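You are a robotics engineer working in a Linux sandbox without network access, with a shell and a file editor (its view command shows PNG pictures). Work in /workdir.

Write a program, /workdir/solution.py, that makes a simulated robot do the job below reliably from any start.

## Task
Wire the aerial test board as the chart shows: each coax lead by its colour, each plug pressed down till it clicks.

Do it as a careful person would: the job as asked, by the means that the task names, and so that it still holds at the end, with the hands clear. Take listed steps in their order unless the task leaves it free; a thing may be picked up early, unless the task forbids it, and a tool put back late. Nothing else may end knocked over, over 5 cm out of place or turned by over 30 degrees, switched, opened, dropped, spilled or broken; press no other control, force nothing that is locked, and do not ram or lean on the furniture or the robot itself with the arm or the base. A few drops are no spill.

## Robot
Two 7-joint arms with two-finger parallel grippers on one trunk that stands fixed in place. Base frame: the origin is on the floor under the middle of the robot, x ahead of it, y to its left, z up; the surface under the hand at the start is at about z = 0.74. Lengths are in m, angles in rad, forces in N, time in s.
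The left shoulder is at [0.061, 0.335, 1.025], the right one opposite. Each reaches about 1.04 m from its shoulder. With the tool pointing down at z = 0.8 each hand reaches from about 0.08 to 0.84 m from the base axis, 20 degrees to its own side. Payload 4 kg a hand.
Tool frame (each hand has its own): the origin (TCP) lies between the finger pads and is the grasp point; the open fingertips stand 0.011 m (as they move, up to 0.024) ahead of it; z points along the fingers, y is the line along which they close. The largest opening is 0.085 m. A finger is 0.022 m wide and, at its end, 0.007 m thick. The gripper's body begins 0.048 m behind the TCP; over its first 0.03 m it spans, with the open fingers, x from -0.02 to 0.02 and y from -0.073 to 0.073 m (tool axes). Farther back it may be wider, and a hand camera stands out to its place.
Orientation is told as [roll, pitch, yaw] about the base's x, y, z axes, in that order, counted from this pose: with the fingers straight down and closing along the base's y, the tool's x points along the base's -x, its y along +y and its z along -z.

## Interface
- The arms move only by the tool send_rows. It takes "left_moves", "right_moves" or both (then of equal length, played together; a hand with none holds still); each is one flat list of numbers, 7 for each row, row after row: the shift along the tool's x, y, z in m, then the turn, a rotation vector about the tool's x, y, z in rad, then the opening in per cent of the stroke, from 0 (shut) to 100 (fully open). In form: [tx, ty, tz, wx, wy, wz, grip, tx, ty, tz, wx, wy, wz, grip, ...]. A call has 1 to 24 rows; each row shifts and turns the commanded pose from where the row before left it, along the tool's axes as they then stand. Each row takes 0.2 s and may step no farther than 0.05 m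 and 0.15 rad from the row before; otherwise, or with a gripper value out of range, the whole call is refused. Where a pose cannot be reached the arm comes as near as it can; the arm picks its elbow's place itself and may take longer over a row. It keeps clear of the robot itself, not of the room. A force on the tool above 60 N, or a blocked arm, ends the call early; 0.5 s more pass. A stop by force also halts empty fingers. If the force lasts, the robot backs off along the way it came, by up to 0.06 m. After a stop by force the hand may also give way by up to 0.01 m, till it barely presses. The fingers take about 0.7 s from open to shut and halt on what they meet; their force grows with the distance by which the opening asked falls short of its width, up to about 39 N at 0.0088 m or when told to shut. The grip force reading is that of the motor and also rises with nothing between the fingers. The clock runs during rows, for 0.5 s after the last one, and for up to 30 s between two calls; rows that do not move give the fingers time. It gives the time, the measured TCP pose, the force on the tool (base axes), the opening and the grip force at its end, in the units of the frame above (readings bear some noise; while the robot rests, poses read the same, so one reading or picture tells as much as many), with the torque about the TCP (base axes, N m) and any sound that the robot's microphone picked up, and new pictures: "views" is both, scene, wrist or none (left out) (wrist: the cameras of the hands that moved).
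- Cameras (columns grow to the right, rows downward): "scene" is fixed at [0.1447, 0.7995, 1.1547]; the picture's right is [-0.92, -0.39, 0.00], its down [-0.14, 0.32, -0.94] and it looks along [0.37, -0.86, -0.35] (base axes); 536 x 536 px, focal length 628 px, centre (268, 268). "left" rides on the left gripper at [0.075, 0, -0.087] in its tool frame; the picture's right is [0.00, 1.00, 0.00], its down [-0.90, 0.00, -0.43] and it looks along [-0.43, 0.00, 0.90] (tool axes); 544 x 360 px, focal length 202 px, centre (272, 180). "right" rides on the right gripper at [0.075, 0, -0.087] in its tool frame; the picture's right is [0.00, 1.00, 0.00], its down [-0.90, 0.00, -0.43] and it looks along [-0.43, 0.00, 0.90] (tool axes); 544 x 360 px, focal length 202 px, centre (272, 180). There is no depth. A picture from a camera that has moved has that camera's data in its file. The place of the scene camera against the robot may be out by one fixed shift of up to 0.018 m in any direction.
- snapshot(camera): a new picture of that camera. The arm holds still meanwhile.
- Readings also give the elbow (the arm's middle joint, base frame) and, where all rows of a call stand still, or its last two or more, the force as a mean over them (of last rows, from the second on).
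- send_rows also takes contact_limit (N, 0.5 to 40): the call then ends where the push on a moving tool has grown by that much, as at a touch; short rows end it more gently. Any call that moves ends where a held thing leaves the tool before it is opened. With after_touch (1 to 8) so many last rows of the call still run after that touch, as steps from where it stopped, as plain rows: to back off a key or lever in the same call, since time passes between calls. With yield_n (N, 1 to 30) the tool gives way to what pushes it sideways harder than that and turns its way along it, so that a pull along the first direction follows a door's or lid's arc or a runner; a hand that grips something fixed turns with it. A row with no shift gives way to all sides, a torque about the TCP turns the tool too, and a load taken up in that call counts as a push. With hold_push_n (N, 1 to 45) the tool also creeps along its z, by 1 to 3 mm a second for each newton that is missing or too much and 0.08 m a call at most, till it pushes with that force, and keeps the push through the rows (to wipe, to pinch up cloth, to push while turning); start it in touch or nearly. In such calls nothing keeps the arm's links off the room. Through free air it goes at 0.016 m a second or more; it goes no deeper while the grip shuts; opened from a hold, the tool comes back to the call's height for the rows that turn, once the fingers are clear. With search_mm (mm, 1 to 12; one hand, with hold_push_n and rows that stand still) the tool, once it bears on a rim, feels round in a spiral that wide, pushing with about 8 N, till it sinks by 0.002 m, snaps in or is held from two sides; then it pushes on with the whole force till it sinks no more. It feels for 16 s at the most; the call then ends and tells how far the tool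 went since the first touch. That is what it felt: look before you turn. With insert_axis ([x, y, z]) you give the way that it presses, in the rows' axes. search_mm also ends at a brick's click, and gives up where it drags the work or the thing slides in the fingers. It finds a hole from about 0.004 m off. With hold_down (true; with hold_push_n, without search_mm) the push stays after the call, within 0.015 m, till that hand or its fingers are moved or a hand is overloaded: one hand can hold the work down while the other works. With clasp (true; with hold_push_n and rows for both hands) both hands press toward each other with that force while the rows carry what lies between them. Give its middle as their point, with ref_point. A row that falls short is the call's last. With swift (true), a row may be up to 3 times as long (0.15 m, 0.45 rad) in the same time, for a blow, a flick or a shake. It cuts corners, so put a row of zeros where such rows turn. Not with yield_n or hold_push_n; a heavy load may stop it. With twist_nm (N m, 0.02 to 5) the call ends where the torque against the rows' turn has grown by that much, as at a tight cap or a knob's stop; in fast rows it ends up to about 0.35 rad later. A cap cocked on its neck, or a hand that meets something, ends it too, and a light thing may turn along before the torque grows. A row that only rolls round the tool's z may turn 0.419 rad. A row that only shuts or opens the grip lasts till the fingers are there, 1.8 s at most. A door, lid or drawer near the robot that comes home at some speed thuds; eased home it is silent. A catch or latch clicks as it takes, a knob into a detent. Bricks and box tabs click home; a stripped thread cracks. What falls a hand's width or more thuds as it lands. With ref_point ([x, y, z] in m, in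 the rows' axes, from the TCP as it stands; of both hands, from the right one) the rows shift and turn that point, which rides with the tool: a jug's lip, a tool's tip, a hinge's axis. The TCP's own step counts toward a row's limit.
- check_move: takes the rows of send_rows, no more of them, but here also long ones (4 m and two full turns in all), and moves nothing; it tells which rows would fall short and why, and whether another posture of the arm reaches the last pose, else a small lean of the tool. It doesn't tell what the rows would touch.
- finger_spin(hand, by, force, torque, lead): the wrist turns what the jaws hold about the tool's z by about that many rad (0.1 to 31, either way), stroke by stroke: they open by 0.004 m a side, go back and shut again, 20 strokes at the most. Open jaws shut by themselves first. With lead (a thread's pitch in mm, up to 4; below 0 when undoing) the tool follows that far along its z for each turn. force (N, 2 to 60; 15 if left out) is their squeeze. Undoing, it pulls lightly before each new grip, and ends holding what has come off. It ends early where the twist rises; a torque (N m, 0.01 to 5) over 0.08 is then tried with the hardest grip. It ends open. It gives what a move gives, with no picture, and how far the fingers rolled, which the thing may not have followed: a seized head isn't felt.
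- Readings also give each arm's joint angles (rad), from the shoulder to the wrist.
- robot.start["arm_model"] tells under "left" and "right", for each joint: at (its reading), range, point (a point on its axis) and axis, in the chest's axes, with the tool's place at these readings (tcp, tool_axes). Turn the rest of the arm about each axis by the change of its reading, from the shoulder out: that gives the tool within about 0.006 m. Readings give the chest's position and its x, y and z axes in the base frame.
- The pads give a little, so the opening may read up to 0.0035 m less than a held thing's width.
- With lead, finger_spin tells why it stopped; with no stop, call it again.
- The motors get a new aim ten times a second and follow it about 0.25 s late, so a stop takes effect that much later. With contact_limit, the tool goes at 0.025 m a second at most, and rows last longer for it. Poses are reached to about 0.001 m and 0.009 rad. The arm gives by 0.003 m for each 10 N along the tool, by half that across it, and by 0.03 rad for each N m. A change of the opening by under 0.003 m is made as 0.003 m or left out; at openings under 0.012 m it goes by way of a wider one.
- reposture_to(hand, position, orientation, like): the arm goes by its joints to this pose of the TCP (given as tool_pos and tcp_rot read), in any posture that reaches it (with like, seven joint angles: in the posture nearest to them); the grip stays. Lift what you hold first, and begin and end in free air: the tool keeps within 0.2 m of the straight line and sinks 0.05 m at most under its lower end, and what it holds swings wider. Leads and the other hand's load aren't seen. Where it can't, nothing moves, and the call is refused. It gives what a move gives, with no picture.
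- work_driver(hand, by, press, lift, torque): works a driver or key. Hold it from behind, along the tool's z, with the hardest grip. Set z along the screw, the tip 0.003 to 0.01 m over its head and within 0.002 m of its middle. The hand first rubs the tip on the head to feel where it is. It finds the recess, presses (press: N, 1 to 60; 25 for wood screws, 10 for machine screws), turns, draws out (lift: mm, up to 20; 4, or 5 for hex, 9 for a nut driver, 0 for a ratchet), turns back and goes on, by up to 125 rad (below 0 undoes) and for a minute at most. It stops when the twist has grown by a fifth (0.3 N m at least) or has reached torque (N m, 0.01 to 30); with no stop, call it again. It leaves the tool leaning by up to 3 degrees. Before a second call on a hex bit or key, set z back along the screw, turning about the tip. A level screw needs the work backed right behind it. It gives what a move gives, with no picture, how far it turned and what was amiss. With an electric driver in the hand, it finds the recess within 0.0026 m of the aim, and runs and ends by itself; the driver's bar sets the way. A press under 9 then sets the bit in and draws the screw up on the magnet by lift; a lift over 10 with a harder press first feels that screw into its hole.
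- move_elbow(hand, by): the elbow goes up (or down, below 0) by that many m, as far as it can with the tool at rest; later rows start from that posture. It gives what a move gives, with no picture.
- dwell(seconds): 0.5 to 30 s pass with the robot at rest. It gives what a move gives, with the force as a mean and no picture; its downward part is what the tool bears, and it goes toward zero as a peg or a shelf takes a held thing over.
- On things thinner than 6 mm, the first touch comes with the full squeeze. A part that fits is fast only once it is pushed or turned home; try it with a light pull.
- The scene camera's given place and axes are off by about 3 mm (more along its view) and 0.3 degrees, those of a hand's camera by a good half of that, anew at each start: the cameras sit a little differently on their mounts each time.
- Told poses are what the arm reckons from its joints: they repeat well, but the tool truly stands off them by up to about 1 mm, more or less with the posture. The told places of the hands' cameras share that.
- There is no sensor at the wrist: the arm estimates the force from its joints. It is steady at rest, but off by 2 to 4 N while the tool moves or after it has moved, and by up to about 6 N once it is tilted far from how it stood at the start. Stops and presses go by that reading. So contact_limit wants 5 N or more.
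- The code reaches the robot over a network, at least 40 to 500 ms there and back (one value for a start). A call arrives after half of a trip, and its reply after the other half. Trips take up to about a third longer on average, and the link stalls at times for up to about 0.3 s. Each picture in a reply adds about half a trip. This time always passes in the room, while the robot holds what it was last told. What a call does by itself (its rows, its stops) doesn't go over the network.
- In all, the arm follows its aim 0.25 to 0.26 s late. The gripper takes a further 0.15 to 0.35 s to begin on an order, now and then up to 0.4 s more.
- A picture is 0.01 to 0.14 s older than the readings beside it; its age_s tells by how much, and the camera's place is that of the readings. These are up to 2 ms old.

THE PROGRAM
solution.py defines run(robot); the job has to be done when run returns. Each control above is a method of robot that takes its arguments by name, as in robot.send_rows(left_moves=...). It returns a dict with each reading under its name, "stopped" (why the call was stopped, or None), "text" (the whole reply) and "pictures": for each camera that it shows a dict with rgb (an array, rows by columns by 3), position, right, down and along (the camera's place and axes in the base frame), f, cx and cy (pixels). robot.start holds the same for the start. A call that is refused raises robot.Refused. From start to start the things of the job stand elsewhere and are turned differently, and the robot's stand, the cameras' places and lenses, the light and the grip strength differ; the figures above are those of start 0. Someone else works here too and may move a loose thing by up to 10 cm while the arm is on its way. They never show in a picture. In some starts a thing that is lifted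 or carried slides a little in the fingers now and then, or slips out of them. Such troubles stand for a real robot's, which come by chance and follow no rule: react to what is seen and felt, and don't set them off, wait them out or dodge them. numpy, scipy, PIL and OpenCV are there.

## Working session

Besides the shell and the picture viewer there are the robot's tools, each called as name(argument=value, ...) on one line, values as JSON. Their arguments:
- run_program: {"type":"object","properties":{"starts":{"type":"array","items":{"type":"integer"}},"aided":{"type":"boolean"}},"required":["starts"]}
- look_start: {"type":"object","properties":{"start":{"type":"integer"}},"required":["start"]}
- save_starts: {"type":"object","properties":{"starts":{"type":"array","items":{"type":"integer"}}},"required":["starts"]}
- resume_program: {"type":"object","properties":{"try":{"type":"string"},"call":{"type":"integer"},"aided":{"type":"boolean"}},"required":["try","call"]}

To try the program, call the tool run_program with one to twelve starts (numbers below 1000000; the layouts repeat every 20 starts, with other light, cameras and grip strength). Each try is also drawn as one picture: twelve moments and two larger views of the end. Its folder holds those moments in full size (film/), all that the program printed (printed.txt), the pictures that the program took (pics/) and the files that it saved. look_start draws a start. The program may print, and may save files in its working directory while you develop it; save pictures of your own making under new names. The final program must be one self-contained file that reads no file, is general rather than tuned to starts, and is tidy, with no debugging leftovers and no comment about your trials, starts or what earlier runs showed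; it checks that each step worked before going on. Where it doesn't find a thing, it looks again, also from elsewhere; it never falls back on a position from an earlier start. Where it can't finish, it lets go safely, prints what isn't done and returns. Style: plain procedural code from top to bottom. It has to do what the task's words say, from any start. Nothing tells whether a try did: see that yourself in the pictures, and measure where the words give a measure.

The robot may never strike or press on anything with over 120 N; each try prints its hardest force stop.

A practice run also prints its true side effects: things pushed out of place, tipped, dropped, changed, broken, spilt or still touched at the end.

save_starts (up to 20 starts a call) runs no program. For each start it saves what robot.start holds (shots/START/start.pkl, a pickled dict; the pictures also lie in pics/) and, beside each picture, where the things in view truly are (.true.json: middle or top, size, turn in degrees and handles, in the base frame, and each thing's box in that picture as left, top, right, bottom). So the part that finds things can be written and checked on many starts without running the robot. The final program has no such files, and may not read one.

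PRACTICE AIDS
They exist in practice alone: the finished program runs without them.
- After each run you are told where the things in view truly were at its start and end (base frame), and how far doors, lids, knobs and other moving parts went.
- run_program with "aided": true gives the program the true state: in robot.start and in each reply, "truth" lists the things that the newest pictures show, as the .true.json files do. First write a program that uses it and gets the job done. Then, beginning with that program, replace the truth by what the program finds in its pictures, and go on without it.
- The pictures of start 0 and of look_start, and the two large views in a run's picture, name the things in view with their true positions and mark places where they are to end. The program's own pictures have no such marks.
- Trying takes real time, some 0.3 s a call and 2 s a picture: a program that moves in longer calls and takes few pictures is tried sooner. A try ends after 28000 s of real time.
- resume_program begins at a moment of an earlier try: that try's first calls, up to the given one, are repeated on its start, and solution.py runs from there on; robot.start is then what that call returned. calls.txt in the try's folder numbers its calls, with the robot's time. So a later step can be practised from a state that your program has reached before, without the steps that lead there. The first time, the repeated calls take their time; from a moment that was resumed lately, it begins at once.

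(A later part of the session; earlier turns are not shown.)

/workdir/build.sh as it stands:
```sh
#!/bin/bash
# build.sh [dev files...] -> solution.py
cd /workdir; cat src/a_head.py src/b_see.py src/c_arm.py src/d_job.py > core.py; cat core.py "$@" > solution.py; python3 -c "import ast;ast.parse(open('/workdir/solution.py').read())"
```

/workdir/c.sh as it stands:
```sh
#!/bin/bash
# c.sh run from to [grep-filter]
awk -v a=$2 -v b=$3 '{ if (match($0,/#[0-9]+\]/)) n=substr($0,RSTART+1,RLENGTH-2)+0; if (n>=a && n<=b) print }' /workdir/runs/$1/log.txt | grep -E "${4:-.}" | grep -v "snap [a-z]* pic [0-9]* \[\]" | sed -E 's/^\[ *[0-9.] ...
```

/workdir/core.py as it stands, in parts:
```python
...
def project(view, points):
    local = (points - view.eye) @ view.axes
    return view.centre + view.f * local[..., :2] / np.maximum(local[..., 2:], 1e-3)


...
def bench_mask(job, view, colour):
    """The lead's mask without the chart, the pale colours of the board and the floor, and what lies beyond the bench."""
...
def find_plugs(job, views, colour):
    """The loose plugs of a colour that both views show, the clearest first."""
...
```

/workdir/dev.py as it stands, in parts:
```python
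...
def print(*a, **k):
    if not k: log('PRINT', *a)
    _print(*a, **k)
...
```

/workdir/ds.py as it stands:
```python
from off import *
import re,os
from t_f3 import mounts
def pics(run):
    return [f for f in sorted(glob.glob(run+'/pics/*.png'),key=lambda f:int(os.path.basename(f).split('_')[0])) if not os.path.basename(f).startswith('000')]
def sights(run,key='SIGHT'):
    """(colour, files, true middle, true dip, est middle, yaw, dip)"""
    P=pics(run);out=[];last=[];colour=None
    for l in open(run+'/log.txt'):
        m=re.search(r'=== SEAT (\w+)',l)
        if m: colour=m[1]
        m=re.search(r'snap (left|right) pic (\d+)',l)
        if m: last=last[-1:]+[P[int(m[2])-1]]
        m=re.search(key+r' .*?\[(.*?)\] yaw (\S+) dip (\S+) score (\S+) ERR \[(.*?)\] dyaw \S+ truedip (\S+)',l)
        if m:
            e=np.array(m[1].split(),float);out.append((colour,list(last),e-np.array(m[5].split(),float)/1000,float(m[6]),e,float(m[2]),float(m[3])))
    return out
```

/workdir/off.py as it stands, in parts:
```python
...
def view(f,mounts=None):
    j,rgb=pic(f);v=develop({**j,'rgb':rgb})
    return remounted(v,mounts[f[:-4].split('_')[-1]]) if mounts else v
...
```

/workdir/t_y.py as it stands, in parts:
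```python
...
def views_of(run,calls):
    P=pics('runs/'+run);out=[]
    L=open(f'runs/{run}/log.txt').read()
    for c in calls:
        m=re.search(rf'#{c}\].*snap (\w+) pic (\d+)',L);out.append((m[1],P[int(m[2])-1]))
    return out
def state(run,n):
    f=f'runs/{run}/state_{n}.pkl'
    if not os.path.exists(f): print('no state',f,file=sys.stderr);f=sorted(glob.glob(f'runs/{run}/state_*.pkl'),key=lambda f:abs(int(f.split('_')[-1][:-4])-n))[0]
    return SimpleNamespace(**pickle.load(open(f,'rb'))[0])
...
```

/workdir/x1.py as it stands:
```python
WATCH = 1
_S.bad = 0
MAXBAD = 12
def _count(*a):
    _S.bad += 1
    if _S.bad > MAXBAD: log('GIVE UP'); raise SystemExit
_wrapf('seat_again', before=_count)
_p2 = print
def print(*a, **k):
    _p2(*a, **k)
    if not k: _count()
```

```bash
cd /workdir; for f in runs/02[6-9]*/log.txt runs/03*/log.txt; do grep -A14 "HEIGHT" $f | grep -E "HEIGHT|PRESSED|snap$|heard" | sed -E 's/^\[ *[0-9.]+ //; s/array//; s/send.*heard: (\w+).*/\1/' | cut -c1-90 | tr '\n' ' ' | sed 's/#[0-9]*\] HEIGHT/\nH/g' ; done | cut -c1-150
```

```text
H 0.005499999999999988 true [([ 0.0032, -0.002 ,  0.006 ])] #120]    snap #120] PRESSED off [ 3.5 -3.5 22.9]  
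H 0.0034999999999999866 true [([-0.0023,  0.0009,  0.004 ])] #490]    snap #490] PRESSED off [-1.1  0.1 28.4]  
H 0.0034999999999999866 true [([0.0042, 0.0023, 0.006 ])] #191] PRESSED off [ 6.2  3.9 16.8] UNCLICKED 
H 0.000499999999999984 true [([0.0012, 0.0013, 0.005 ])] 
H None true [([ 0.0023, -0.0018,  0.004 ])] 
H 0.005499999999999988 true [([ 0.0033, -0.0018,  0.006 ])] #147]    snap #147] PRESSED off [ 0.7 -0.9 21.1]  
H 0.01 true [([-0.0077, -0.0055,  0.01  ])] 
H -0.001 true [([0.0003, 0.0005, 0.002 ])] #479]    snap #480] PRESSED off [ 9.8  3.1 26.1]  
H 0.002 true [([0.0003, 0.0021, 0.003 ])] #164]    snap #165] PRESSED off [ 3.8 -6.1 24.5]  
H 0.003 true [([0.0075, 0.0028, 0.007 ])] #345] PRESSED off [13.4  2.9 11.8] UNCLICKED 
H None true [([ 0.0015,  0.0248, -0.013 ])] 
H 0.0055 true [([-0.0096,  0.0052,  0.004 ])] #69] PRESSED off [ 1.1 -0.5 14.4] UNCLICKED 
H None true [([-0.0016, -0.0028, -0.007 ])] 
H 0.0035 true [([-0.0013,  0.0019,  0.004 ])] #88]    snap #89] PRESSED off [-10.7  11.4  20.7]  
H 0.0014999999999999983 true [([ 0.0007, -0.0009,  0.003 ])] #376]    snap #377] PRESSED off [ 9.2 -0.3 27.5]  
H 0.0004999999999999978 true [([ 0.0018, -0.0004,  0.003 ])] #455]    snap #456] PRESSED off [ 8.9  2.3 28.5]  
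H 0.0045000000000000005 true [([ 0.0052, -0.0007,  0.006 ])] #299] PRESSED off [10.8 -0.4  2.8] UNCLICKED 
H None true [] 
H 0.0025 true [([ 0.0029, -0.0026,  0.004 ])] #61]    snap #62] PRESSED off [ 2.5 -3.4 23.5]  
H 0.0025 true [([0.0017, 0.0017, 0.004 ])] #203]    snap #204] PRESSED off [ 6.8  2.4 23.2]  
H 0.005 true [([0.0019, 0.0004, 0.005 ])] 
H None true [] 
H 0.0055 true [([0.0007, 0.0037, 0.005 ])] #335]    snap #336] PRESSED off [ 5.2  6.  24.6]  
H 0.0035 true [([0.002 , 0.0004, 0.004 ])] #518]    snap #519] PRESSED off [ 5.1  0.1 25.5]  
H 0.003 true [([0.0003, 0.0015, 0.004 ])] #192]    snap #193] PRESSED off [ 2.9 -9.9 22.4]  
H 0.0035 true [([-0.0014, -0.0006,  0.004 ])] #308]    snap #309] PRESSED off [10.2  3.1 23.4]  
H -0.005 true [([0.0021, 0.0013, 0.002 ])] #288] PRESSED off [5.8 3.2 7.1] UNCLICKED 
H 0.0045000000000000005 true [([-0.001 , -0.0012,  0.005 ])] #56]    snap #57] PRESSED off [ 6.9  3.4 22.2]  #61]    pop 
H 0.0035 true [([-0.002 , -0.0022,  0.005 ])] #153]    snap #154] PRESSED off [ 5.7  2.9 23.5]  #158]    pop 
H 0.003 true [([-0.001 , -0.0012,  0.005 ])] #173]    snap #174] PRESSED off [ 9.   5.2 24.1]  #178]    pop 
H 0.003 true [([-0.001 , -0.0012,  0.004 ])] #269]    snap #270] PRESSED off [ 7.   4.1 23.1]  #274]    pop 
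H 0.004 true [([-0.0008,  0.0012,  0.004 ])] #216]    snap #217] PRESSED off [ 6.5 -5.7 24.5]  #221]    pop 
H 0.0045000000000000005 true [([-0.0008,  0.0022,  0.004 ])] #326]    snap #327] PRESSED off [ 6.5 -5.6 24.9]  #331]    pop 
H 0.002 true [([0.0002, 0.0012, 0.002 ])] #366]    snap #367] PRESSED off [ 6.5 -5.8 25.6]  #371]    pop 
H -0.0004999999999999996 true [([-0.0038, -0.0007,  0.003 ])] #374] PRESSED off [ 1.5  0.3 -0.1] UNCLICKED 
H None true [] 
```

```bash
cd /workdir; ./build.sh dev.py x1.py
```

```text
(no output)
```

run_program(starts=[40,41,42,43,46,48,49,53,56,45,50,54], aided=true)

```text
start 40: the program ran to its end; ended at 1049 s after 544 calls; force stops 0; side effects: none; picture: runs/033_start40/film.png
truly, at the start (base frame, m): yellow coax lead middle [0.466, 0.192, 0.743]; yellow coax plug middle [0.365, 0.203, 0.747], turned -84.0 degrees; yellow coax plug middle [0.369, 0.16, 0.747], turned -84.0 degrees; green coax lead middle [0.573, 0.23, 0.743]; green coax plug middle [0.477, 0.194, 0.747], turned -57.0 degrees; green coax plug middle [0.502, 0.158, 0.747], turned -57.0 degrees; red coax lead middle [0.609, 0.338, 0.743]; red coax plug middle [0.527, 0.399, 0.747], turned -114.0 degrees; red coax plug middle [0.509, 0.359, 0.747], turned -114.0 degrees; blue coax lead middle [0.526, -0.473, 0.743]; blue coax plug middle [0.427, -0.446, 0.747], turned -93.0 degrees; blue coax plug middle [0.425, -0.49, 0.747], turned -93.0 degrees; purple coax lead middle [0.454, -0.271, 0.75]; purple coax plug middle [0.354, -0.245, 0.747], turned -65.0 degrees; purple coax plug middle [0.372, -0.285, 0.747], turned -65.0 degrees; wiring chart middle [0.78, -0.071, 0.873], turned -91.0 degrees
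truly, at the end (base frame, m): yellow coax lead middle [0.538, -0.023, 0.875]; yellow coax plug middle [0.47, -0.04, 0.79], turned -121.0 degrees; yellow coax plug middle [0.6, 0.045, 0.812], turned -59.0 degrees; green coax lead middle [0.487, -0.012, 0.87]; green coax plug middle [0.47, -0.086, 0.79], turned -102.0 degrees; green coax plug middle [0.47, 0.064, 0.798], turned -75.0 degrees; red coax lead middle [0.497, -0.062, 0.869]; red coax plug middle [0.47, -0.143, 0.794], turned -117.0 degrees; red coax plug middle [0.47, 0.018, 0.798], turned -74.0 degrees; blue coax lead middle [0.543, -0.161, 0.88]; blue coax plug middle [0.47, -0.189, 0.794], turned -136.0 degrees; blue coax plug middle [0.6, -0.093, 0.812], turned -169.0 degrees; purple coax lead middle [0.531, -0.186, 0.875]; purple coax plug middle [0.47, -0.235, 0.794], turned -144.0 degrees; purple coax plug middle [0.6, -0.143, 0.812], turned 148.0 degrees
purple lead: the plug was not gripped cleanly
purple lead: the plug was not gripped cleanly
purple lead: the plug was not gripped cleanly
purple lead: the plug was not gripped cleanly
done: all leads are wired as the chart shows, and every plug has clicked

start 41: the program ran to its end; ended at 1502 s after 881 calls; force stops 0; side effects: none; picture: runs/033_start41/film.png
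truly, at the start (base frame, m): yellow coax lead middle [0.454, 0.316, 0.743]; yellow coax plug middle [0.354, 0.335, 0.747], turned -89.0 degrees; yellow coax plug middle [0.355, 0.292, 0.747], turned -89.0 degrees; green coax lead middle [0.516, 0.19, 0.743]; green coax plug middle [0.44, 0.253, 0.747], turned -124.0 degrees; green coax plug middle [0.415, 0.217, 0.747], turned -124.0 degrees; red coax lead middle [0.479, 0.444, 0.743]; red coax plug middle [0.377, 0.444, 0.747], turned -77.0 degrees; red coax plug middle [0.386, 0.401, 0.747], turned -77.0 degrees; blue coax lead middle [0.387, -0.272, 0.743]; blue coax plug middle [0.289, -0.243, 0.747], turned -95.0 degrees; blue coax plug middle [0.286, -0.286, 0.747], turned -95.0 degrees; purple coax lead middle [0.516, -0.265, 0.743]; purple coax plug middle [0.415, -0.28, 0.747], turned -68.0 degrees; purple coax plug middle [0.432, -0.32, 0.747], turned -70.0 degrees; wiring chart middle [0.736, -0.088, 0.873], turned -94.0 degrees
truly, at the end (base frame, m): yellow coax lead middle [0.453, 0.311, 0.743]; yellow coax plug middle [0.354, 0.335, 0.748], turned -89.0 degrees; yellow coax plug middle [0.353, 0.292, 0.748], turned -94.0 degrees; green coax lead middle [0.431, 0.036, 0.872]; green coax plug middle [0.419, -0.036, 0.79], turned -97.0 degrees; green coax plug middle [0.42, 0.114, 0.798], turned -75.0 degrees; red coax lead middle [0.432, -0.011, 0.871]; red coax plug middle [0.419, -0.093, 0.794], turned -118.0 degrees; red coax plug middle [0.42, 0.068, 0.798], turned -61.0 degrees; blue coax lead middle [0.492, -0.114, 0.879]; blue coax plug middle [0.42, -0.139, 0.794], turned -133.0 degrees; blue coax plug middle [0.55, -0.042, 0.812], turned -138.0 degrees; purple coax lead middle [0.489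, -0.145, 0.874]; purple coax plug middle [0.42, -0.185, 0.794], turned -134.0 degrees; purple coax plug middle [0.55, -0.092, 0.812], turned -125.0 degrees; wiring chart middle [0.736, -0.088, 0.873], turned -94.0 degrees
yellow lead: no loose plug was found
yellow lead: no loose plug was found
yellow lead: no loose plug was found
yellow lead: no loose plug was found
yellow lead: no loose plug was found
yellow lead: no loose plug was found
yellow lead: no loose plug was found
yellow lead: no loose plug was found
yellow lead: no loose plug was found
red lead: something was in the fingers' way
yellow lead: no loose plug was found
yellow lead: no loose plug was found
yellow lead: no loose plug was found

start 42: the program ran to its end; ended at 739 s after 393 calls; force stops 0; side effects: none; picture: runs/033_start42/film.png
truly, at the start (base frame, m): yellow coax lead middle [0.408, 0.193, 0.743]; yellow coax plug middle [0.308, 0.212, 0.747], turned -88.0 degrees; yellow coax plug middle [0.309, 0.168, 0.747], turned -88.0 degrees; green coax lead middle [0.609, 0.228, 0.743]; green coax plug middle [0.523, 0.264, 0.747], turned -91.0 degrees; green coax plug middle [0.523, 0.22, 0.747], turned -91.0 degrees; red coax lead middle [0.453, 0.438, 0.743]; red coax plug middle [0.351, 0.444, 0.747], turned -80.0 degrees; red coax plug middle [0.359, 0.4, 0.747], turned -80.0 degrees; blue coax lead middle [0.511, -0.38, 0.743]; blue coax plug middle [0.409, -0.385, 0.747], turned -74.0 degrees; blue coax plug middle [0.421, -0.428, 0.747], turned -74.0 degrees; purple coax lead middle [0.445, -0.296, 0.743]; purple coax plug middle [0.355, -0.251, 0.747], turned -104.0 degrees; purple coax plug middle [0.344, -0.293, 0.747], turned -104.0 degrees; wiring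 chart middle [0.765, 0.059, 0.873], turned -84.0 degrees
truly, at the end (base frame, m): yellow coax lead middle [0.491, 0.022, 0.875]; yellow coax plug middle [0.42, 0.01, 0.79], turned -86.0 degrees; yellow coax plug middle [0.55, 0.095, 0.812], turned -74.0 degrees; green coax lead middle [0.443, 0.034, 0.858]; green coax plug middle [0.42, -0.036, 0.79], turned -117.0 degrees; green coax plug middle [0.419, 0.114, 0.798], turned -76.0 degrees; red coax lead middle [0.447, -0.013, 0.868]; red coax plug middle [0.419, -0.093, 0.794], turned -116.0 degrees; red coax plug middle [0.42, 0.068, 0.798], turned -76.0 degrees; blue coax lead middle [0.497, -0.108, 0.882]; blue coax plug middle [0.42, -0.139, 0.794], turned -133.0 degrees; blue coax plug middle [0.55, -0.042, 0.812], turned 108.0 degrees; purple coax lead middle [0.48, -0.121, 0.879]; purple coax plug middle [0.42, -0.185, 0.794], turned -133.0 degrees; purple coax plug middle [0.551, -0.093, 0.812], turned 84.0 degrees
done: all leads are wired as the chart shows, and every plug has clicked

start 43: the program ran to its end; ended at 792 s after 375 calls; force stops 0; side effects: none; picture: runs/033_start43/film.png
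truly, at the start (base frame, m): yellow coax lead middle [0.445, 0.36, 0.743]; yellow coax plug middle [0.343, 0.365, 0.747], turned -81.0 degrees; yellow coax plug middle [0.35, 0.322, 0.747], turned -81.0 degrees; green coax lead middle [0.539, 0.278, 0.743]; green coax plug middle [0.44, 0.256, 0.747], turned -65.0 degrees; green coax plug middle [0.459, 0.216, 0.747], turned -65.0 degrees; red coax lead middle [0.623, 0.415, 0.743]; red coax plug middle [0.525, 0.444, 0.747], turned -94.0 degrees; red coax plug middle [0.522, 0.401, 0.747], turned -94.0 degrees; blue coax lead middle [0.397, -0.302, 0.743]; blue coax plug middle [0.313, -0.24, 0.747], turned -106.0 degrees; blue coax plug middle [0.302, -0.283, 0.747], turned -106.0 degrees; purple coax lead middle [0.58, -0.327, 0.743]; purple coax plug middle [0.493, -0.274, 0.747], turned -109.0 degrees; purple coax plug middle [0.479, -0.316, 0.747], turned -109.0 degrees; wiring chart middle [0.784, 0.045, 0.873], turned -86.0 degrees
truly, at the end (base frame, m): yellow coax lead middle [0.488, 0.026, 0.877]; yellow coax plug middle [0.42, 0.01, 0.79], turned -110.0 degrees; yellow coax plug middle [0.55, 0.095, 0.812], turned -60.0 degrees; green coax lead middle [0.435, 0.037, 0.871]; green coax plug middle [0.42, -0.036, 0.79], turned -99.0 degrees; green coax plug middle [0.42, 0.114, 0.798], turned -73.0 degrees; red coax lead middle [0.446, -0.011, 0.87]; red coax plug middle [0.419, -0.093, 0.794], turned -131.0 degrees; red coax plug middle [0.42, 0.068, 0.798], turned -61.0 degrees; blue coax lead middle [0.487, -0.098, 0.883]; blue coax plug middle [0.42, -0.139, 0.794], turned -136.0 degrees; blue coax plug middle [0.55, -0.043, 0.812], turned -166.0 degrees; purple coax lead middle [0.478,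 -0.12, 0.878]; purple coax plug middle [0.42, -0.185, 0.794], turned -136.0 degrees; purple coax plug middle [0.55, -0.093, 0.812], turned 58.0 degrees
done: all leads are wired as the chart shows, and every plug has clicked

start 46: the program ran to its end; ended at 874 s after 392 calls; force stops 0; side effects: none; picture: runs/033_start46/film.png
truly, at the start (base frame, m): yellow coax lead middle [0.352, 0.382, 0.75]; yellow coax plug middle [0.263, 0.35, 0.747], turned -70.0 degrees; yellow coax plug middle [0.278, 0.309, 0.747], turned -70.0 degrees; green coax lead middle [0.446, 0.291, 0.743]; green coax plug middle [0.373, 0.357, 0.747], turned -127.0 degrees; green coax plug middle [0.346, 0.322, 0.747], turned -127.0 degrees; red coax lead middle [0.36, 0.401, 0.743]; red coax plug middle [0.268, 0.444, 0.747], turned -102.0 degrees; red coax plug middle [0.259, 0.401, 0.747], turned -102.0 degrees; blue coax lead middle [0.483, -0.317, 0.743]; blue coax plug middle [0.386, -0.289, 0.747], turned -93.0 degrees; blue coax plug middle [0.38, -0.332, 0.747], turned -94.0 degrees; purple coax lead middle [0.568, -0.228, 0.743]; purple coax plug middle [0.475, -0.184, 0.747], turned -104.0 degrees; purple coax plug middle [0.468, -0.225, 0.747], turned -104.0 degrees; wiring chart middle [0.685, 0.183, 0.873], turned -82.0 degrees
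truly, at the end (base frame, m): yellow coax lead middle [0.438, 0.13, 0.875]; yellow coax plug middle [0.37, 0.11, 0.79], turned -34.0 degrees; yellow coax plug middle [0.5, 0.195, 0.812], turned -62.0 degrees; green coax lead middle [0.37, 0.119, 0.869]; green coax plug middle [0.37, 0.214, 0.798], turned 143.0 degrees; green coax plug middle [0.37, 0.064, 0.79], turned -61.0 degrees; red coax lead middle [0.397, 0.089, 0.868]; red coax plug middle [0.37, 0.007, 0.794], turned -138.0 degrees; red coax plug middle [0.37, 0.168, 0.798], turned -62.0 degrees; blue coax lead middle [0.442, -0.005, 0.88]; blue coax plug middle [0.37, -0.039, 0.794], turned -135.0 degrees; blue coax plug middle [0.5, 0.058, 0.812], turned -151.0 degrees; purple coax lead middle [0.421, -0.012, 0.868]; purple coax plug middle [0.37, -0.085, 0.794], turned -133.0 degrees; purple coax plug middle [0.5, 0.007, 0.812], turned 72.0 degrees
done: all leads are wired as the chart shows, and every plug has clicked

start 48: the program ran to its end; ended at 843 s after 401 calls; force stops 0; side effects: none; picture: runs/033_start48/film.png
truly, at the start (base frame, m): yellow coax lead middle [0.467, 0.393, 0.743]; yellow coax plug middle [0.365, 0.386, 0.747], turned -74.0 degrees; yellow coax plug middle [0.378, 0.344, 0.747], turned -74.0 degrees; green coax lead middle [0.348, 0.232, 0.743]; green coax plug middle [0.246, 0.237, 0.747], turned -80.0 degrees; green coax plug middle [0.253, 0.194, 0.747], turned -80.0 degrees; red coax lead middle [0.518, 0.466, 0.743]; red coax plug middle [0.422, 0.503, 0.747], turned -98.0 degrees; red coax plug middle [0.416, 0.459, 0.747], turned -98.0 degrees; blue coax lead middle [0.351, -0.277, 0.743]; blue coax plug middle [0.254, -0.247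, 0.747], turned -95.0 degrees; blue coax plug middle [0.25, -0.291, 0.747], turned -95.0 degrees; purple coax lead middle [0.444, -0.289, 0.744]; purple coax plug middle [0.355, -0.241, 0.747], turned -103.0 degrees; purple coax plug middle [0.342, -0.285, 0.748], turned -106.0 degrees; wiring chart middle [0.743, 0.142, 0.873], turned -92.0 degrees
truly, at the end (base frame, m): yellow coax lead middle [0.441, 0.076, 0.883]; yellow coax plug middle [0.5, 0.145, 0.812], turned 128.0 degrees; yellow coax plug middle [0.369, 0.061, 0.79], turned -90.0 degrees; green coax lead middle [0.381, 0.079, 0.881]; green coax plug middle [0.37, 0.164, 0.798], turned 134.0 degrees; green coax plug middle [0.37, 0.014, 0.79], turned -52.0 degrees; red coax lead middle [0.384, 0.039, 0.871]; red coax plug middle [0.37, -0.043, 0.794], turned -148.0 degrees; red coax plug middle [0.37, 0.118, 0.798], turned -62.0 degrees; blue coax lead middle [0.444, -0.057, 0.877]; blue coax plug middle [0.37, -0.089, 0.794], turned -127.0 degrees; blue coax plug middle [0.5, 0.008, 0.812], turned -151.0 degrees; purple coax lead middle [0.42, -0.061, 0.866]; purple coax plug middle [0.371, -0.135, 0.794], turned -129.0 degrees; purple coax plug middle [0.5, -0.043, 0.812], turned 67.0 degrees
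done: all leads are wired as the chart shows, and every plug has clicked

start 49: the program ran to its end; ended at 688 s after 378 calls; force stops 0; side effects: none; picture: runs/033_start49/film.png
truly, at the start (base frame, m): yellow coax lead middle [0.34, 0.295, 0.745]; yellow coax plug middle [0.262, 0.359, 0.747], turned -118.0 degrees; yellow coax plug middle [0.245, 0.327, 0.747], turned -119.0 degrees; green coax lead middle [0.364, 0.24, 0.745]; green coax plug middle [0.269, 0.209, 0.747], turned -61.0 degrees; green coax plug middle [0.28, 0.183, 0.747], turned -66.0 degrees; red coax lead middle [0.412, 0.412, 0.743]; red coax plug middle [0.316, 0.447, 0.747], turned -97.0 degrees; red coax plug middle [0.311, 0.403, 0.747], turned -97.0 degrees; blue coax lead middle [0.336, -0.441, 0.743]; blue coax plug middle [0.266, -0.367, 0.747], turned -124.0 degrees; blue coax plug middle [0.241, -0.403, 0.747], turned -124.0 degrees; purple coax lead middle [0.474, -0.302, 0.743]; purple coax plug middle [0.376, -0.276, 0.747], turned -92.0 degrees; purple coax plug middle [0.374, -0.32, 0.747], turned -92.0 degrees; wiring chart middle [0.748, -0.083, 0.873], turned -83.0 degrees
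truly, at the end (base frame, m): yellow coax lead middle [0.439, 0.024, 0.875]; yellow coax plug middle [0.37, 0.01, 0.79], turned -93.0 degrees; yellow coax plug middle [0.5, 0.095, 0.812], turned -67.0 degrees; green coax lead middle [0.385, 0.038, 0.87]; green coax plug middle [0.37, -0.036, 0.79], turned -124.0 degrees; green coax plug middle [0.37, 0.114, 0.798], turned -73.0 degrees; red coax lead middle [0.398, -0.012, 0.869]; red coax plug middle [0.37, -0.093, 0.794], turned -96.0 degrees; red coax plug middle [0.37, 0.068, 0.798], turned -73.0 degrees; blue coax lead middle [0.442, -0.107, 0.878]; blue coax plug middle [0.37, -0.139, 0.794], turned -136.0 degrees; blue coax plug middle [0.5, -0.042, 0.812], turned -142.0 degrees; purple coax lead middle [0.419, -0.11, 0.865]; purple coax plug middle [0.37, -0.185, 0.794], turned -133.0 degrees; purple coax plug middle [0.5, -0.093, 0.812], turned 86.0 degrees
done: all leads are wired as the chart shows, and every plug has clicked

start 53: the program ran to its end; ended at 2113 s after 961 calls; force stops 0; side effects: none; picture: runs/033_start53/film.png
truly, at the start (base frame, m): yellow coax lead middle [0.399, 0.247, 0.743]; yellow coax plug middle [0.304, 0.283, 0.747], turned -98.0 degrees; yellow coax plug middle [0.297, 0.24, 0.747], turned -98.0 degrees; green coax lead middle [0.371, 0.166, 0.744]; green coax plug middle [0.292, 0.152, 0.747], turned -97.0 degrees; green coax plug middle [0.287, 0.108, 0.747], turned -97.0 degrees; red coax lead middle [0.487, 0.288, 0.744]; red coax plug middle [0.385, 0.296, 0.747], turned -82.0 degrees; red coax plug middle [0.391, 0.252, 0.748], turned -81.0 degrees; blue coax lead middle [0.645, -0.402, 0.743]; blue coax plug middle [0.553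, -0.352, 0.747], turned -104.0 degrees; blue coax plug middle [0.541, -0.423, 0.747], turned -91.0 degrees; purple coax lead middle [0.52, -0.343, 0.743]; purple coax plug middle [0.451, -0.268, 0.747], turned -125.0 degrees; purple coax plug middle [0.426, -0.304, 0.747], turned -125.0 degrees; wiring chart middle [0.773, -0.084, 0.873], turned -81.0 degrees
truly, at the end (base frame, m): yellow coax lead middle [0.491, 0.036, 0.862]; yellow coax plug middle [0.42, 0.011, 0.79], turned -99.0 degrees; yellow coax plug middle [0.55, 0.095, 0.812], turned -77.0 degrees; green coax lead middle [0.406, 0.163, 0.781]; green coax plug middle [0.455, 0.169, 0.748], turned 46.0 degrees; green coax plug middle [0.42, 0.114, 0.798], turned 95.0 degrees; red coax lead middle [0.454, -0.006, 0.86]; red coax plug middle [0.42, -0.093, 0.794], turned -96.0 degrees; red coax plug middle [0.42, 0.068, 0.798], turned -75.0 degrees; blue coax lead middle [0.488, -0.1, 0.882]; blue coax plug middle [0.42, -0.139, 0.794], turned -132.0 degrees; blue coax plug middle [0.55, -0.043, 0.812], turned -144.0 degrees; purple coax lead middle [0.474, -0.117, 0.871]; purple coax plug middle [0.42, -0.185, 0.794], turned -133.0 degrees; purple coax plug middle [0.551, -0.093, 0.812], turned 75.0 degrees; wiring chart middle [0.773, -0.084, 0.873], turned -81.0 degrees
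green lead: the plug was not gripped cleanly
green lead: the plug no longer lies where it was seen
green lead: the left arm was stopped: stopped (left hand): the held thing left the tool; the commanded pose is now the measured one
green lead: the plug does not sit rightly in the fingers
green lead: the right arm has no free way
green lead: the right arm has no free way

start 56: the program ran to its end; ended at 792 s after 409 calls; force stops 0; side effects: none; picture: runs/033_start56/film.png
truly, at the start (base frame, m): yellow coax lead middle [0.536, 0.345, 0.743]; yellow coax plug middle [0.441, 0.381, 0.747], turned -98.0 degrees; yellow coax plug middle [0.434, 0.337, 0.747], turned -98.0 degrees; green coax lead middle [0.367, 0.233, 0.743]; green coax plug middle [0.266, 0.251, 0.747], turned -87.0 degrees; green coax plug middle [0.268, 0.207, 0.747], turned -87.0 degrees; red coax lead middle [0.525, 0.521, 0.743]; red coax plug middle [0.423, 0.509, 0.747], turned -71.0 degrees; red coax plug middle [0.438, 0.468, 0.747], turned -71.0 degrees; blue coax lead middle [0.372, -0.278, 0.743]; blue coax plug middle [0.275, -0.245, 0.747], turned -93.0 degrees; blue coax plug middle [0.272, -0.289, 0.747], turned -93.0 degrees; purple coax lead middle [0.508, -0.212, 0.743]; purple coax plug middle [0.406, -0.204, 0.747], turned -82.0 degrees; purple coax plug middle [0.413, -0.248, 0.747], turned -82.0 degrees; wiring chart middle [0.685, -0.095, 0.873], turned -98.0 degrees
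truly, at the end (base frame, m): yellow coax lead middle [0.442, 0.073, 0.876]; yellow coax plug middle [0.37, 0.06, 0.79], turned -71.0 degrees; yellow coax plug middle [0.5, 0.145, 0.812], turned -65.0 degrees; green coax lead middle [0.381, 0.079, 0.882]; green coax plug middle [0.37, 0.164, 0.798], turned 128.0 degrees; green coax plug middle [0.37, 0.014, 0.79], turned -52.0 degrees; red coax lead middle [0.398, 0.037, 0.868]; red coax plug middle [0.37, -0.043, 0.794], turned -155.0 degrees; red coax plug middle [0.37, 0.118, 0.798], turned -70.0 degrees; blue coax lead middle [0.445, -0.059, 0.873]; blue coax plug middle [0.37, -0.089, 0.794], turned -133.0 degrees; blue coax plug middle [0.5, 0.008, 0.812], turned -138.0 degrees; purple coax lead middle [0.444, -0.107, 0.872]; purple coax plug middle [0.37, -0.135, 0.794], turned -133.0 degrees; purple coax plug middle [0.499, -0.042, 0.812], turned -123.0 degrees
green lead: something was in the fingers' way
done: all leads are wired as the chart shows, and every plug has clicked

start 45: the program ran to its end; ended at 780 s after 383 calls; force stops 0; side effects: none; picture: runs/033_start45/film.png
truly, at the start (base frame, m): yellow coax lead middle [0.45, 0.307, 0.743]; yellow coax plug middle [0.35, 0.324, 0.747], turned -87.0 degrees; yellow coax plug middle [0.352, 0.28, 0.747], turned -87.0 degrees; green coax lead middle [0.435, 0.225, 0.743]; green coax plug middle [0.335, 0.235, 0.747], turned -87.0 degrees; green coax plug middle [0.337, 0.191, 0.747], turned -87.0 degrees; red coax lead middle [0.487, 0.403, 0.743]; red coax plug middle [0.386, 0.419, 0.747], turned -86.0 degrees; red coax plug middle [0.389, 0.375, 0.747], turned -86.0 degrees; blue coax lead middle [0.457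, -0.303, 0.743]; blue coax plug middle [0.356, -0.287, 0.747], turned -60.0 degrees; blue coax plug middle [0.378, -0.325, 0.747], turned -60.0 degrees; purple coax lead middle [0.6, -0.24, 0.743]; purple coax plug middle [0.498, -0.241, 0.747], turned -77.0 degrees; purple coax plug middle [0.508, -0.283, 0.747], turned -77.0 degrees
truly, at the end (base frame, m): yellow coax lead middle [0.541, 0.074, 0.874]; yellow coax plug middle [0.47, 0.06, 0.79], turned -100.0 degrees; yellow coax plug middle [0.6, 0.145, 0.812], turned -59.0 degrees; green coax lead middle [0.487, 0.089, 0.871]; green coax plug middle [0.471, 0.014, 0.79], turned -115.0 degrees; green coax plug middle [0.47, 0.164, 0.798], turned -74.0 degrees; red coax lead middle [0.498, 0.037, 0.868]; red coax plug middle [0.47, -0.043, 0.794], turned -130.0 degrees; red coax plug middle [0.47, 0.118, 0.798], turned -73.0 degrees; blue coax lead middle [0.535, -0.041, 0.881]; blue coax plug middle [0.47, -0.089, 0.794], turned -117.0 degrees; blue coax plug middle [0.6, 0.007, 0.812], turned 165.0 degrees; purple coax lead middle [0.529, -0.066, 0.879]; purple coax plug middle [0.47, -0.135, 0.794], turned -120.0 degrees; purple coax plug middle [0.601, -0.043, 0.812], turned 52.0 degrees
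done: all leads are wired as the chart shows, and every plug has clicked

start 50: the program ran to its end; ended at 734 s after 375 calls; force stops 0; side effects: none; picture: runs/033_start50/film.png
truly, at the start (base frame, m): yellow coax lead middle [0.434, 0.159, 0.743]; yellow coax plug middle [0.345, 0.159, 0.747], turned -98.0 degrees; yellow coax plug middle [0.34, 0.116, 0.747], turned -98.0 degrees; green coax lead middle [0.606, 0.139, 0.743]; green coax plug middle [0.521, 0.193, 0.747], turned -112.0 degrees; green coax plug middle [0.505, 0.152, 0.747], turned -112.0 degrees; red coax lead middle [0.441, 0.286, 0.743]; red coax plug middle [0.34, 0.268, 0.747], turned -67.0 degrees; red coax plug middle [0.357, 0.227, 0.747], turned -67.0 degrees; blue coax lead middle [0.665, -0.433, 0.743]; blue coax plug middle [0.563, -0.436, 0.747], turned -76.0 degrees; blue coax plug middle [0.573, -0.478, 0.747], turned -76.0 degrees; purple coax lead middle [0.458, -0.346, 0.743]; purple coax plug middle [0.371, -0.295, 0.747], turned -108.0 degrees; purple coax plug middle [0.357, -0.337, 0.747], turned -108.0 degrees; wiring chart middle [0.792, 0.004, 0.873], turned -90.0 degrees
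truly, at the end (base frame, m): yellow coax lead middle [0.528, -0.019, 0.871]; yellow coax plug middle [0.47, -0.04, 0.79], turned -77.0 degrees; yellow coax plug middle [0.6, 0.045, 0.812], turned -44.0 degrees; green coax lead middle [0.478, -0.013, 0.873]; green coax plug middle [0.471, -0.086, 0.791], turned -96.0 degrees; green coax plug middle [0.47, 0.064, 0.798], turned -74.0 degrees; red coax lead middle [0.498, -0.063, 0.86]; red coax plug middle [0.47, -0.143, 0.794], turned -130.0 degrees; red coax plug middle [0.47, 0.018, 0.798], turned -59.0 degrees; blue coax lead middle [0.54, -0.152, 0.882]; blue coax plug middle [0.47, -0.189, 0.794], turned -133.0 degrees; blue coax plug middle [0.6, -0.093, 0.812], turned -154.0 degrees; purple coax lead middle [0.522, -0.166, 0.872]; purple coax plug middle [0.47, -0.235, 0.794], turned -133.0 degrees; purple coax plug middle [0.6, -0.143, 0.812], turned 62.0 degrees
done: all leads are wired as the chart shows, and every plug has clicked

start 54: the program ran to its end; ended at 838 s after 391 calls; force stops 0; side effects: none; picture: runs/033_start54/film.png
truly, at the start (base frame, m): yellow coax lead middle [0.547, 0.37, 0.743]; yellow coax plug middle [0.443, 0.367, 0.747], turned -63.0 degrees; yellow coax plug middle [0.462, 0.328, 0.747], turned -63.0 degrees; green coax lead middle [0.579, 0.247, 0.743]; green coax plug middle [0.482, 0.28, 0.747], turned -96.0 degrees; green coax plug middle [0.477, 0.237, 0.747], turned -96.0 degrees; red coax lead middle [0.63, 0.408, 0.743]; red coax plug middle [0.546, 0.466, 0.747], turned -112.0 degrees; red coax plug middle [0.529, 0.425, 0.747], turned -112.0 degrees; blue coax lead middle [0.618, -0.331, 0.743]; blue coax plug middle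 [0.526, -0.288, 0.747], turned -103.0 degrees; blue coax plug middle [0.516, -0.33, 0.747], turned -103.0 degrees; purple coax lead middle [0.484, -0.223, 0.743]; purple coax plug middle [0.384, -0.245, 0.747], turned -65.0 degrees; purple coax plug middle [0.403, -0.284, 0.747], turned -65.0 degrees
truly, at the end (base frame, m): yellow coax lead middle [0.551, 0.07, 0.875]; yellow coax plug middle [0.469, 0.06, 0.79], turned -115.0 degrees; yellow coax plug middle [0.6, 0.145, 0.812], turned -59.0 degrees; green coax lead middle [0.482, 0.08, 0.883]; green coax plug middle [0.47, 0.164, 0.798], turned 137.0 degrees; green coax plug middle [0.47, 0.014, 0.79], turned -50.0 degrees; red coax lead middle [0.499, 0.04, 0.863]; red coax plug middle [0.47, -0.042, 0.794], turned -123.0 degrees; red coax plug middle [0.47, 0.118, 0.798], turned -59.0 degrees; blue coax lead middle [0.548, -0.063, 0.869]; blue coax plug middle [0.47, -0.089, 0.794], turned -121.0 degrees; blue coax plug middle [0.6, 0.007, 0.812], turned -138.0 degrees; purple coax lead middle [0.547, -0.11, 0.869]; purple coax plug middle [0.47, -0.135, 0.794], turned -135.0 degrees; purple coax plug middle [0.6, -0.042, 0.812], turned -109.0 degrees
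done: all leads are wired as the chart shows, and every plug has clicked
```

```bash
cd /workdir; python3 pp.py -b 033 | cut -c1-190 | uniq -c -f1 | cut -c6-
```

```text
 1 ## 033_start40
 1 #53 pur [r0.12 b+2 t-33 d23] R metB c3.1 45/33>-60- !plug was not gripped cleanly
 1 #74 pur R metB c3.4 45/38>-60- !plug was not gripped cleanly
 1 #93 pur AGAIN R splOUT2 c4.3 45/-105>-45 land-48 nat-27 pop#106 OK-1
 1 #124 pur [r0.16 b+5 t-15 d15] R metB c2.8 45/117>120+ !plug was not gripped cleanly
 1 #146 pur R metB c3.0 45/117>270+ !plug was not gripped cleanly
 1 #166 pur AGAIN R None c4.2 38/-45>0 pop#180
 1 #367 yel REF [r0.13 b-21 t+40 d25] L earIN c7.2 45/-38>0+ OK-1
 1 #505 gre [r0.12 b-17 t+49 d34] L earOUT c8.6 38/-47>0+ OK-2 !done: all leads are wired as the
 1 ## 033_start41
 2 #158 yel - - - - - - - - - !no loose plug was found
 1 #252 yel - - - - - - - - - - !no loose plug was found
 4 #305 yel - - - - - - - - - !no loose plug was found
 1 #485 yel - - - - - - - - - - !no loose plug was found
 1 #537 yel - - - - - - - - !no loose plug was found
 1 #619 red [r0.16 b-16 t+34 d22] L splIN c11.4 38/-44>0+ ROOM !something was in the fingers' wa
 3 #751 yel - - - - - - - - !no loose plug was found
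 1 ## 033_start42
 1 #353 gre [r0.10 b-31 t+41 d18] L earOUT c4.0 38/-55>-0+ F OK-2 !done: all leads are wired as the
 1 ## 033_start43
 1 #336 gre [r0.12 b-18 t+46 d37] L earOUT c8.9 38/-50>-0+ OK-1 !done: all leads are wired as the
 1 ## 033_start45
 1 #91 blu R splOUT1 c6.0 45/30>-30 land-102 nat-18 REF OK-9
 1 #341 gre [r0.14 b-11 t+42 d17] L earOUT c3.4 38/-54>0+ F OK-2 !done: all leads are wired as the
 1 ## 033_start46
 1 #353 gre [r0.11 b+39 t-27 d13] R earOUT c3.1 45/-81>-0+ OK-2 !done: all leads are wired as the
 1 ## 033_start48
 1 #204 yel [r0.16 b+6 t-38 d18] R earIN c9.1 45/-86>-45+ REF F OK-2
 1 #360 gre [r0.11 b+38 t-25 d17] R earOUT c3.8 45/-79>-0+ OK-2 !done: all leads are wired as the
 1 ## 033_start49
 1 #340 gre [r0.11 b-18 t+51 d19] L earOUT c3.6 45/-45>-0+ OK-4 !done: all leads are wired as the
 1 ## 033_start50
 1 #334 gre [r0.11 b-15 t+48 d43] L earOUT c8.8 38/-48>0+ F OK-3 !done: all leads are wired as the
 1 ## 033_start53
 1 #345 gre [r0.14 b+2 t+5 d31] L earOUT c6.1 38/-91>0+ !plug was not gripped cleanly
 1 #370 gre L earOUT c5.0 31/-118>15+ !plug no longer lies where it was
 1 #382 gre AGAIN R ampIN c6.8 38/-15>15 land114 nat+21 pop#396 OK-2
 1 #413 gre [r0.17 b+2 t+4 d-0] R earOUT c3.9 38/-62>0+ F OK-3 pop#453 CHECKED 9 {}
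 1 #468 gre - NONE AGAIN L None c3.3 38/-90>0 pop#495
 1 #545 gre [r0.13 b+4 t-41 d-0] L earOUT c3.2 38/-95>0+ left the tool#566 !left arm was stopped: stopped (l
 1 #570 gre L earOUT c4.1 45/-105>0+ s8.5 F s-6.5 F !plug does not sit rightly in the
 1 #625 gre AGAIN L None c4.2 31/-90>0 pop#644
 1 #692 gre [r0.07 b-31 t+7 d1] NONE AGAIN L ampIN c13.0 45/-120>-135 land114 nat-24 pop#708 OK-1
 1 #732 gre [r0.07 b+80 t-9 d12] NONE AGAIN R None c4.4 38/-15>0 pop#754
 1 #814 gre [r0.09 b-21 t+56 d-0] NONE AGAIN L ampIN c16.2 45/15>-90 land42 nat+33 pop#830 OK-8
 1 #849 gre - [r0.06 b+63 t+166 d-0] NONE AGAIN L None c3.3 38/-90>0 pop#866
 1 #914 gre [r0.07 b-20 t-121 d-0] R earOUT c5.5 45/137>360+ REF !right arm has no free way
 1 #935 gre R earOUT c7.0 45/137>360+ REF !right arm has no free way
 1 ## 033_start54
 1 #349 gre [r0.12 b+35 t-26 d20] R earOUT c3.0 38/-80>0+ OK-2 !done: all leads are wired as the
 1 ## 033_start56
 1 #307 gre L ampIN c15.7 38/9>-135 land126 nat+9 ROOM !something was in the fingers' wa
 1 #369 gre [r0.12 b+30 t-28 d14] R earOUT c3.4 45/-82>0+ F OK-2 !done: all leads are wired as the
```

```bash
cd /workdir; W=200 ./c.sh 033_start41 158 175 | head -20; grep -E "#(16[0-9])\].*snap" runs/033_start41/log.txt
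```

```text
#158 r [0.5104, 0.0262, 0.9443] [ 0. -45. -60.] F [-1.9, 0.0, -0.3] gap 0.0851 
#158 === SEAT yellow real 215
#159 repo r [0.4333, -0.1678, 1.1797] [-23. -33. -25.] F [-0.1, 0.2, -2.4] gap 0.0851 
#160 repo r [0.28, -0.3601, 1.1697] [ 0. 0 0.] F [-0.7, 0.1, -2.0] gap 0.0851 
#161 repo l [0.4, 0.3864, 0.9131] [ 0. 0. -0.] F [-0.9, 0.1, -0.2] gap 0.0851 
#163 repo l [0.3996, 0.2459, 0.9128] [ 0. 0. -0.] F [-1.0, -0.1, -0.2] gap 0.0851 
#164 FOUND none yellow [(([0.354, 0.335, 0.747]), -179.0, 0), (([0.355, 0.292, 0.747]), -179.0, 0)]
#165 repo l [0.5429, 0.3653, 0.9123] [ 0. 0. -0.] F [-1.1, -1.0, -1.0] gap 0.0851 
#167 repo l [0.5427, 0.2246, 0.9132] [ 0. 0 -0.] F [-1.2, 1.3, -0.9] gap 0.0851 
#168 FOUND none yellow [(([0.354, 0.335, 0.747]), -179.0, 0), (([0.355, 0.292, 0.747]), -179.0, 0)]
#169 repo l [0.4612, 0.3853, 0.9131] [0 0. -0.] F [0.0, -0.8, -0.2] gap 0.0851 
#171 repo l [0.4612, 0.2444, 0.9127] [ 0. 0. -0.] F [0.4, 0.9, -1.3] gap 0.0851 
#172 FOUND none yellow [(([0.354, 0.335, 0.747]), -179.0, 0), (([0.355, 0.292, 0.747]), -179.0, 0)]
#173 repo l [0.4078, 0.3752, 1.067] [-3. -3. 4.] F [0.7, -0.6, -1.4] gap 0.0851 
#174 repo l [0.2799, 0.4003, 1.1702] [0 0. 0.] F [0.0, -1.5, -1.3] gap 0.0851 
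#175 repo r [0.3956, -0.3471, 1.0557] [ 5. -1. -2.] F [-0.4, -0.7, -1.2] gap 0.0851 
[ 314.0 #162]    snap left pic 32 []
[ 316.5 #164]    snap left pic 33 []
[ 319.3 #166]    snap left pic 34 []
[ 321.7 #168]    snap left pic 35 []
```

```bash
cd /workdir; cat > t_m2.py <<'E'
from t_y import *
run,st,col=sys.argv[1],int(sys.argv[2]),sys.argv[3]
job=state(run,st);F=views_of(run,list(map(int,sys.argv[4].split(','))));V=[view(f,job.mounts) for h,f in F]
cv2.imwrite('v/v.png',cv2.resize(np.vstack([np.hstack([cv2.imread(f),np.uint8(np.dstack([bench_mask(job,v,col)]*3)*255)]) for (h,f),v in zip(F,V)]),None,fx=1.3,fy=1.3))
for v in V:
  for p in sys.argv[5:]:
    c,r=np.rint(project(v,np.array(eval(p)))).astype(int);s=np.s_[r-3:r+4,c-3:c+4]
    print(c,r,[np.percentile(x[s],[10,50,90]).round(2) for x in (v.hue,v.saturation,v.brightness)])
print([(p.middle,p.score) for p in find_plugs(job,V,col)])
E
python3 t_m2.py 033_start41 158 yellow 162,164 0.354,0.335,0.749 0.355,0.292,0.749 0.354,0.313,0.74
```

```text
226 111 [array([32.59, 34.54, 36.35]), array([0.67, 0.75, 0.86]), array([0.98, 1.01, 1.04])]
189 112 [array([32.1 , 33.93, 35.9 ]), array([0.62, 0.71, 0.84]), array([1.  , 1.03, 1.05])]
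209 110 [array([22.19, 23.14, 24.3 ]), array([0.29, 0.29, 0.29]), array([0.64, 0.66, 0.67])]
345 110 [array([34.61, 35.71, 36.79]), array([0.79, 0.85, 0.96]), array([0.73, 0.87, 0.91])]
309 111 [array([34.1 , 35.23, 36.2 ]), array([0.78, 0.85, 0.92]), array([0.8 , 0.85, 0.88])]
325 109 [array([27.37, 28.43, 29.28]), array([0.32, 0.32, 0.32]), array([0.44, 0.45, 0.47])]
[]
```

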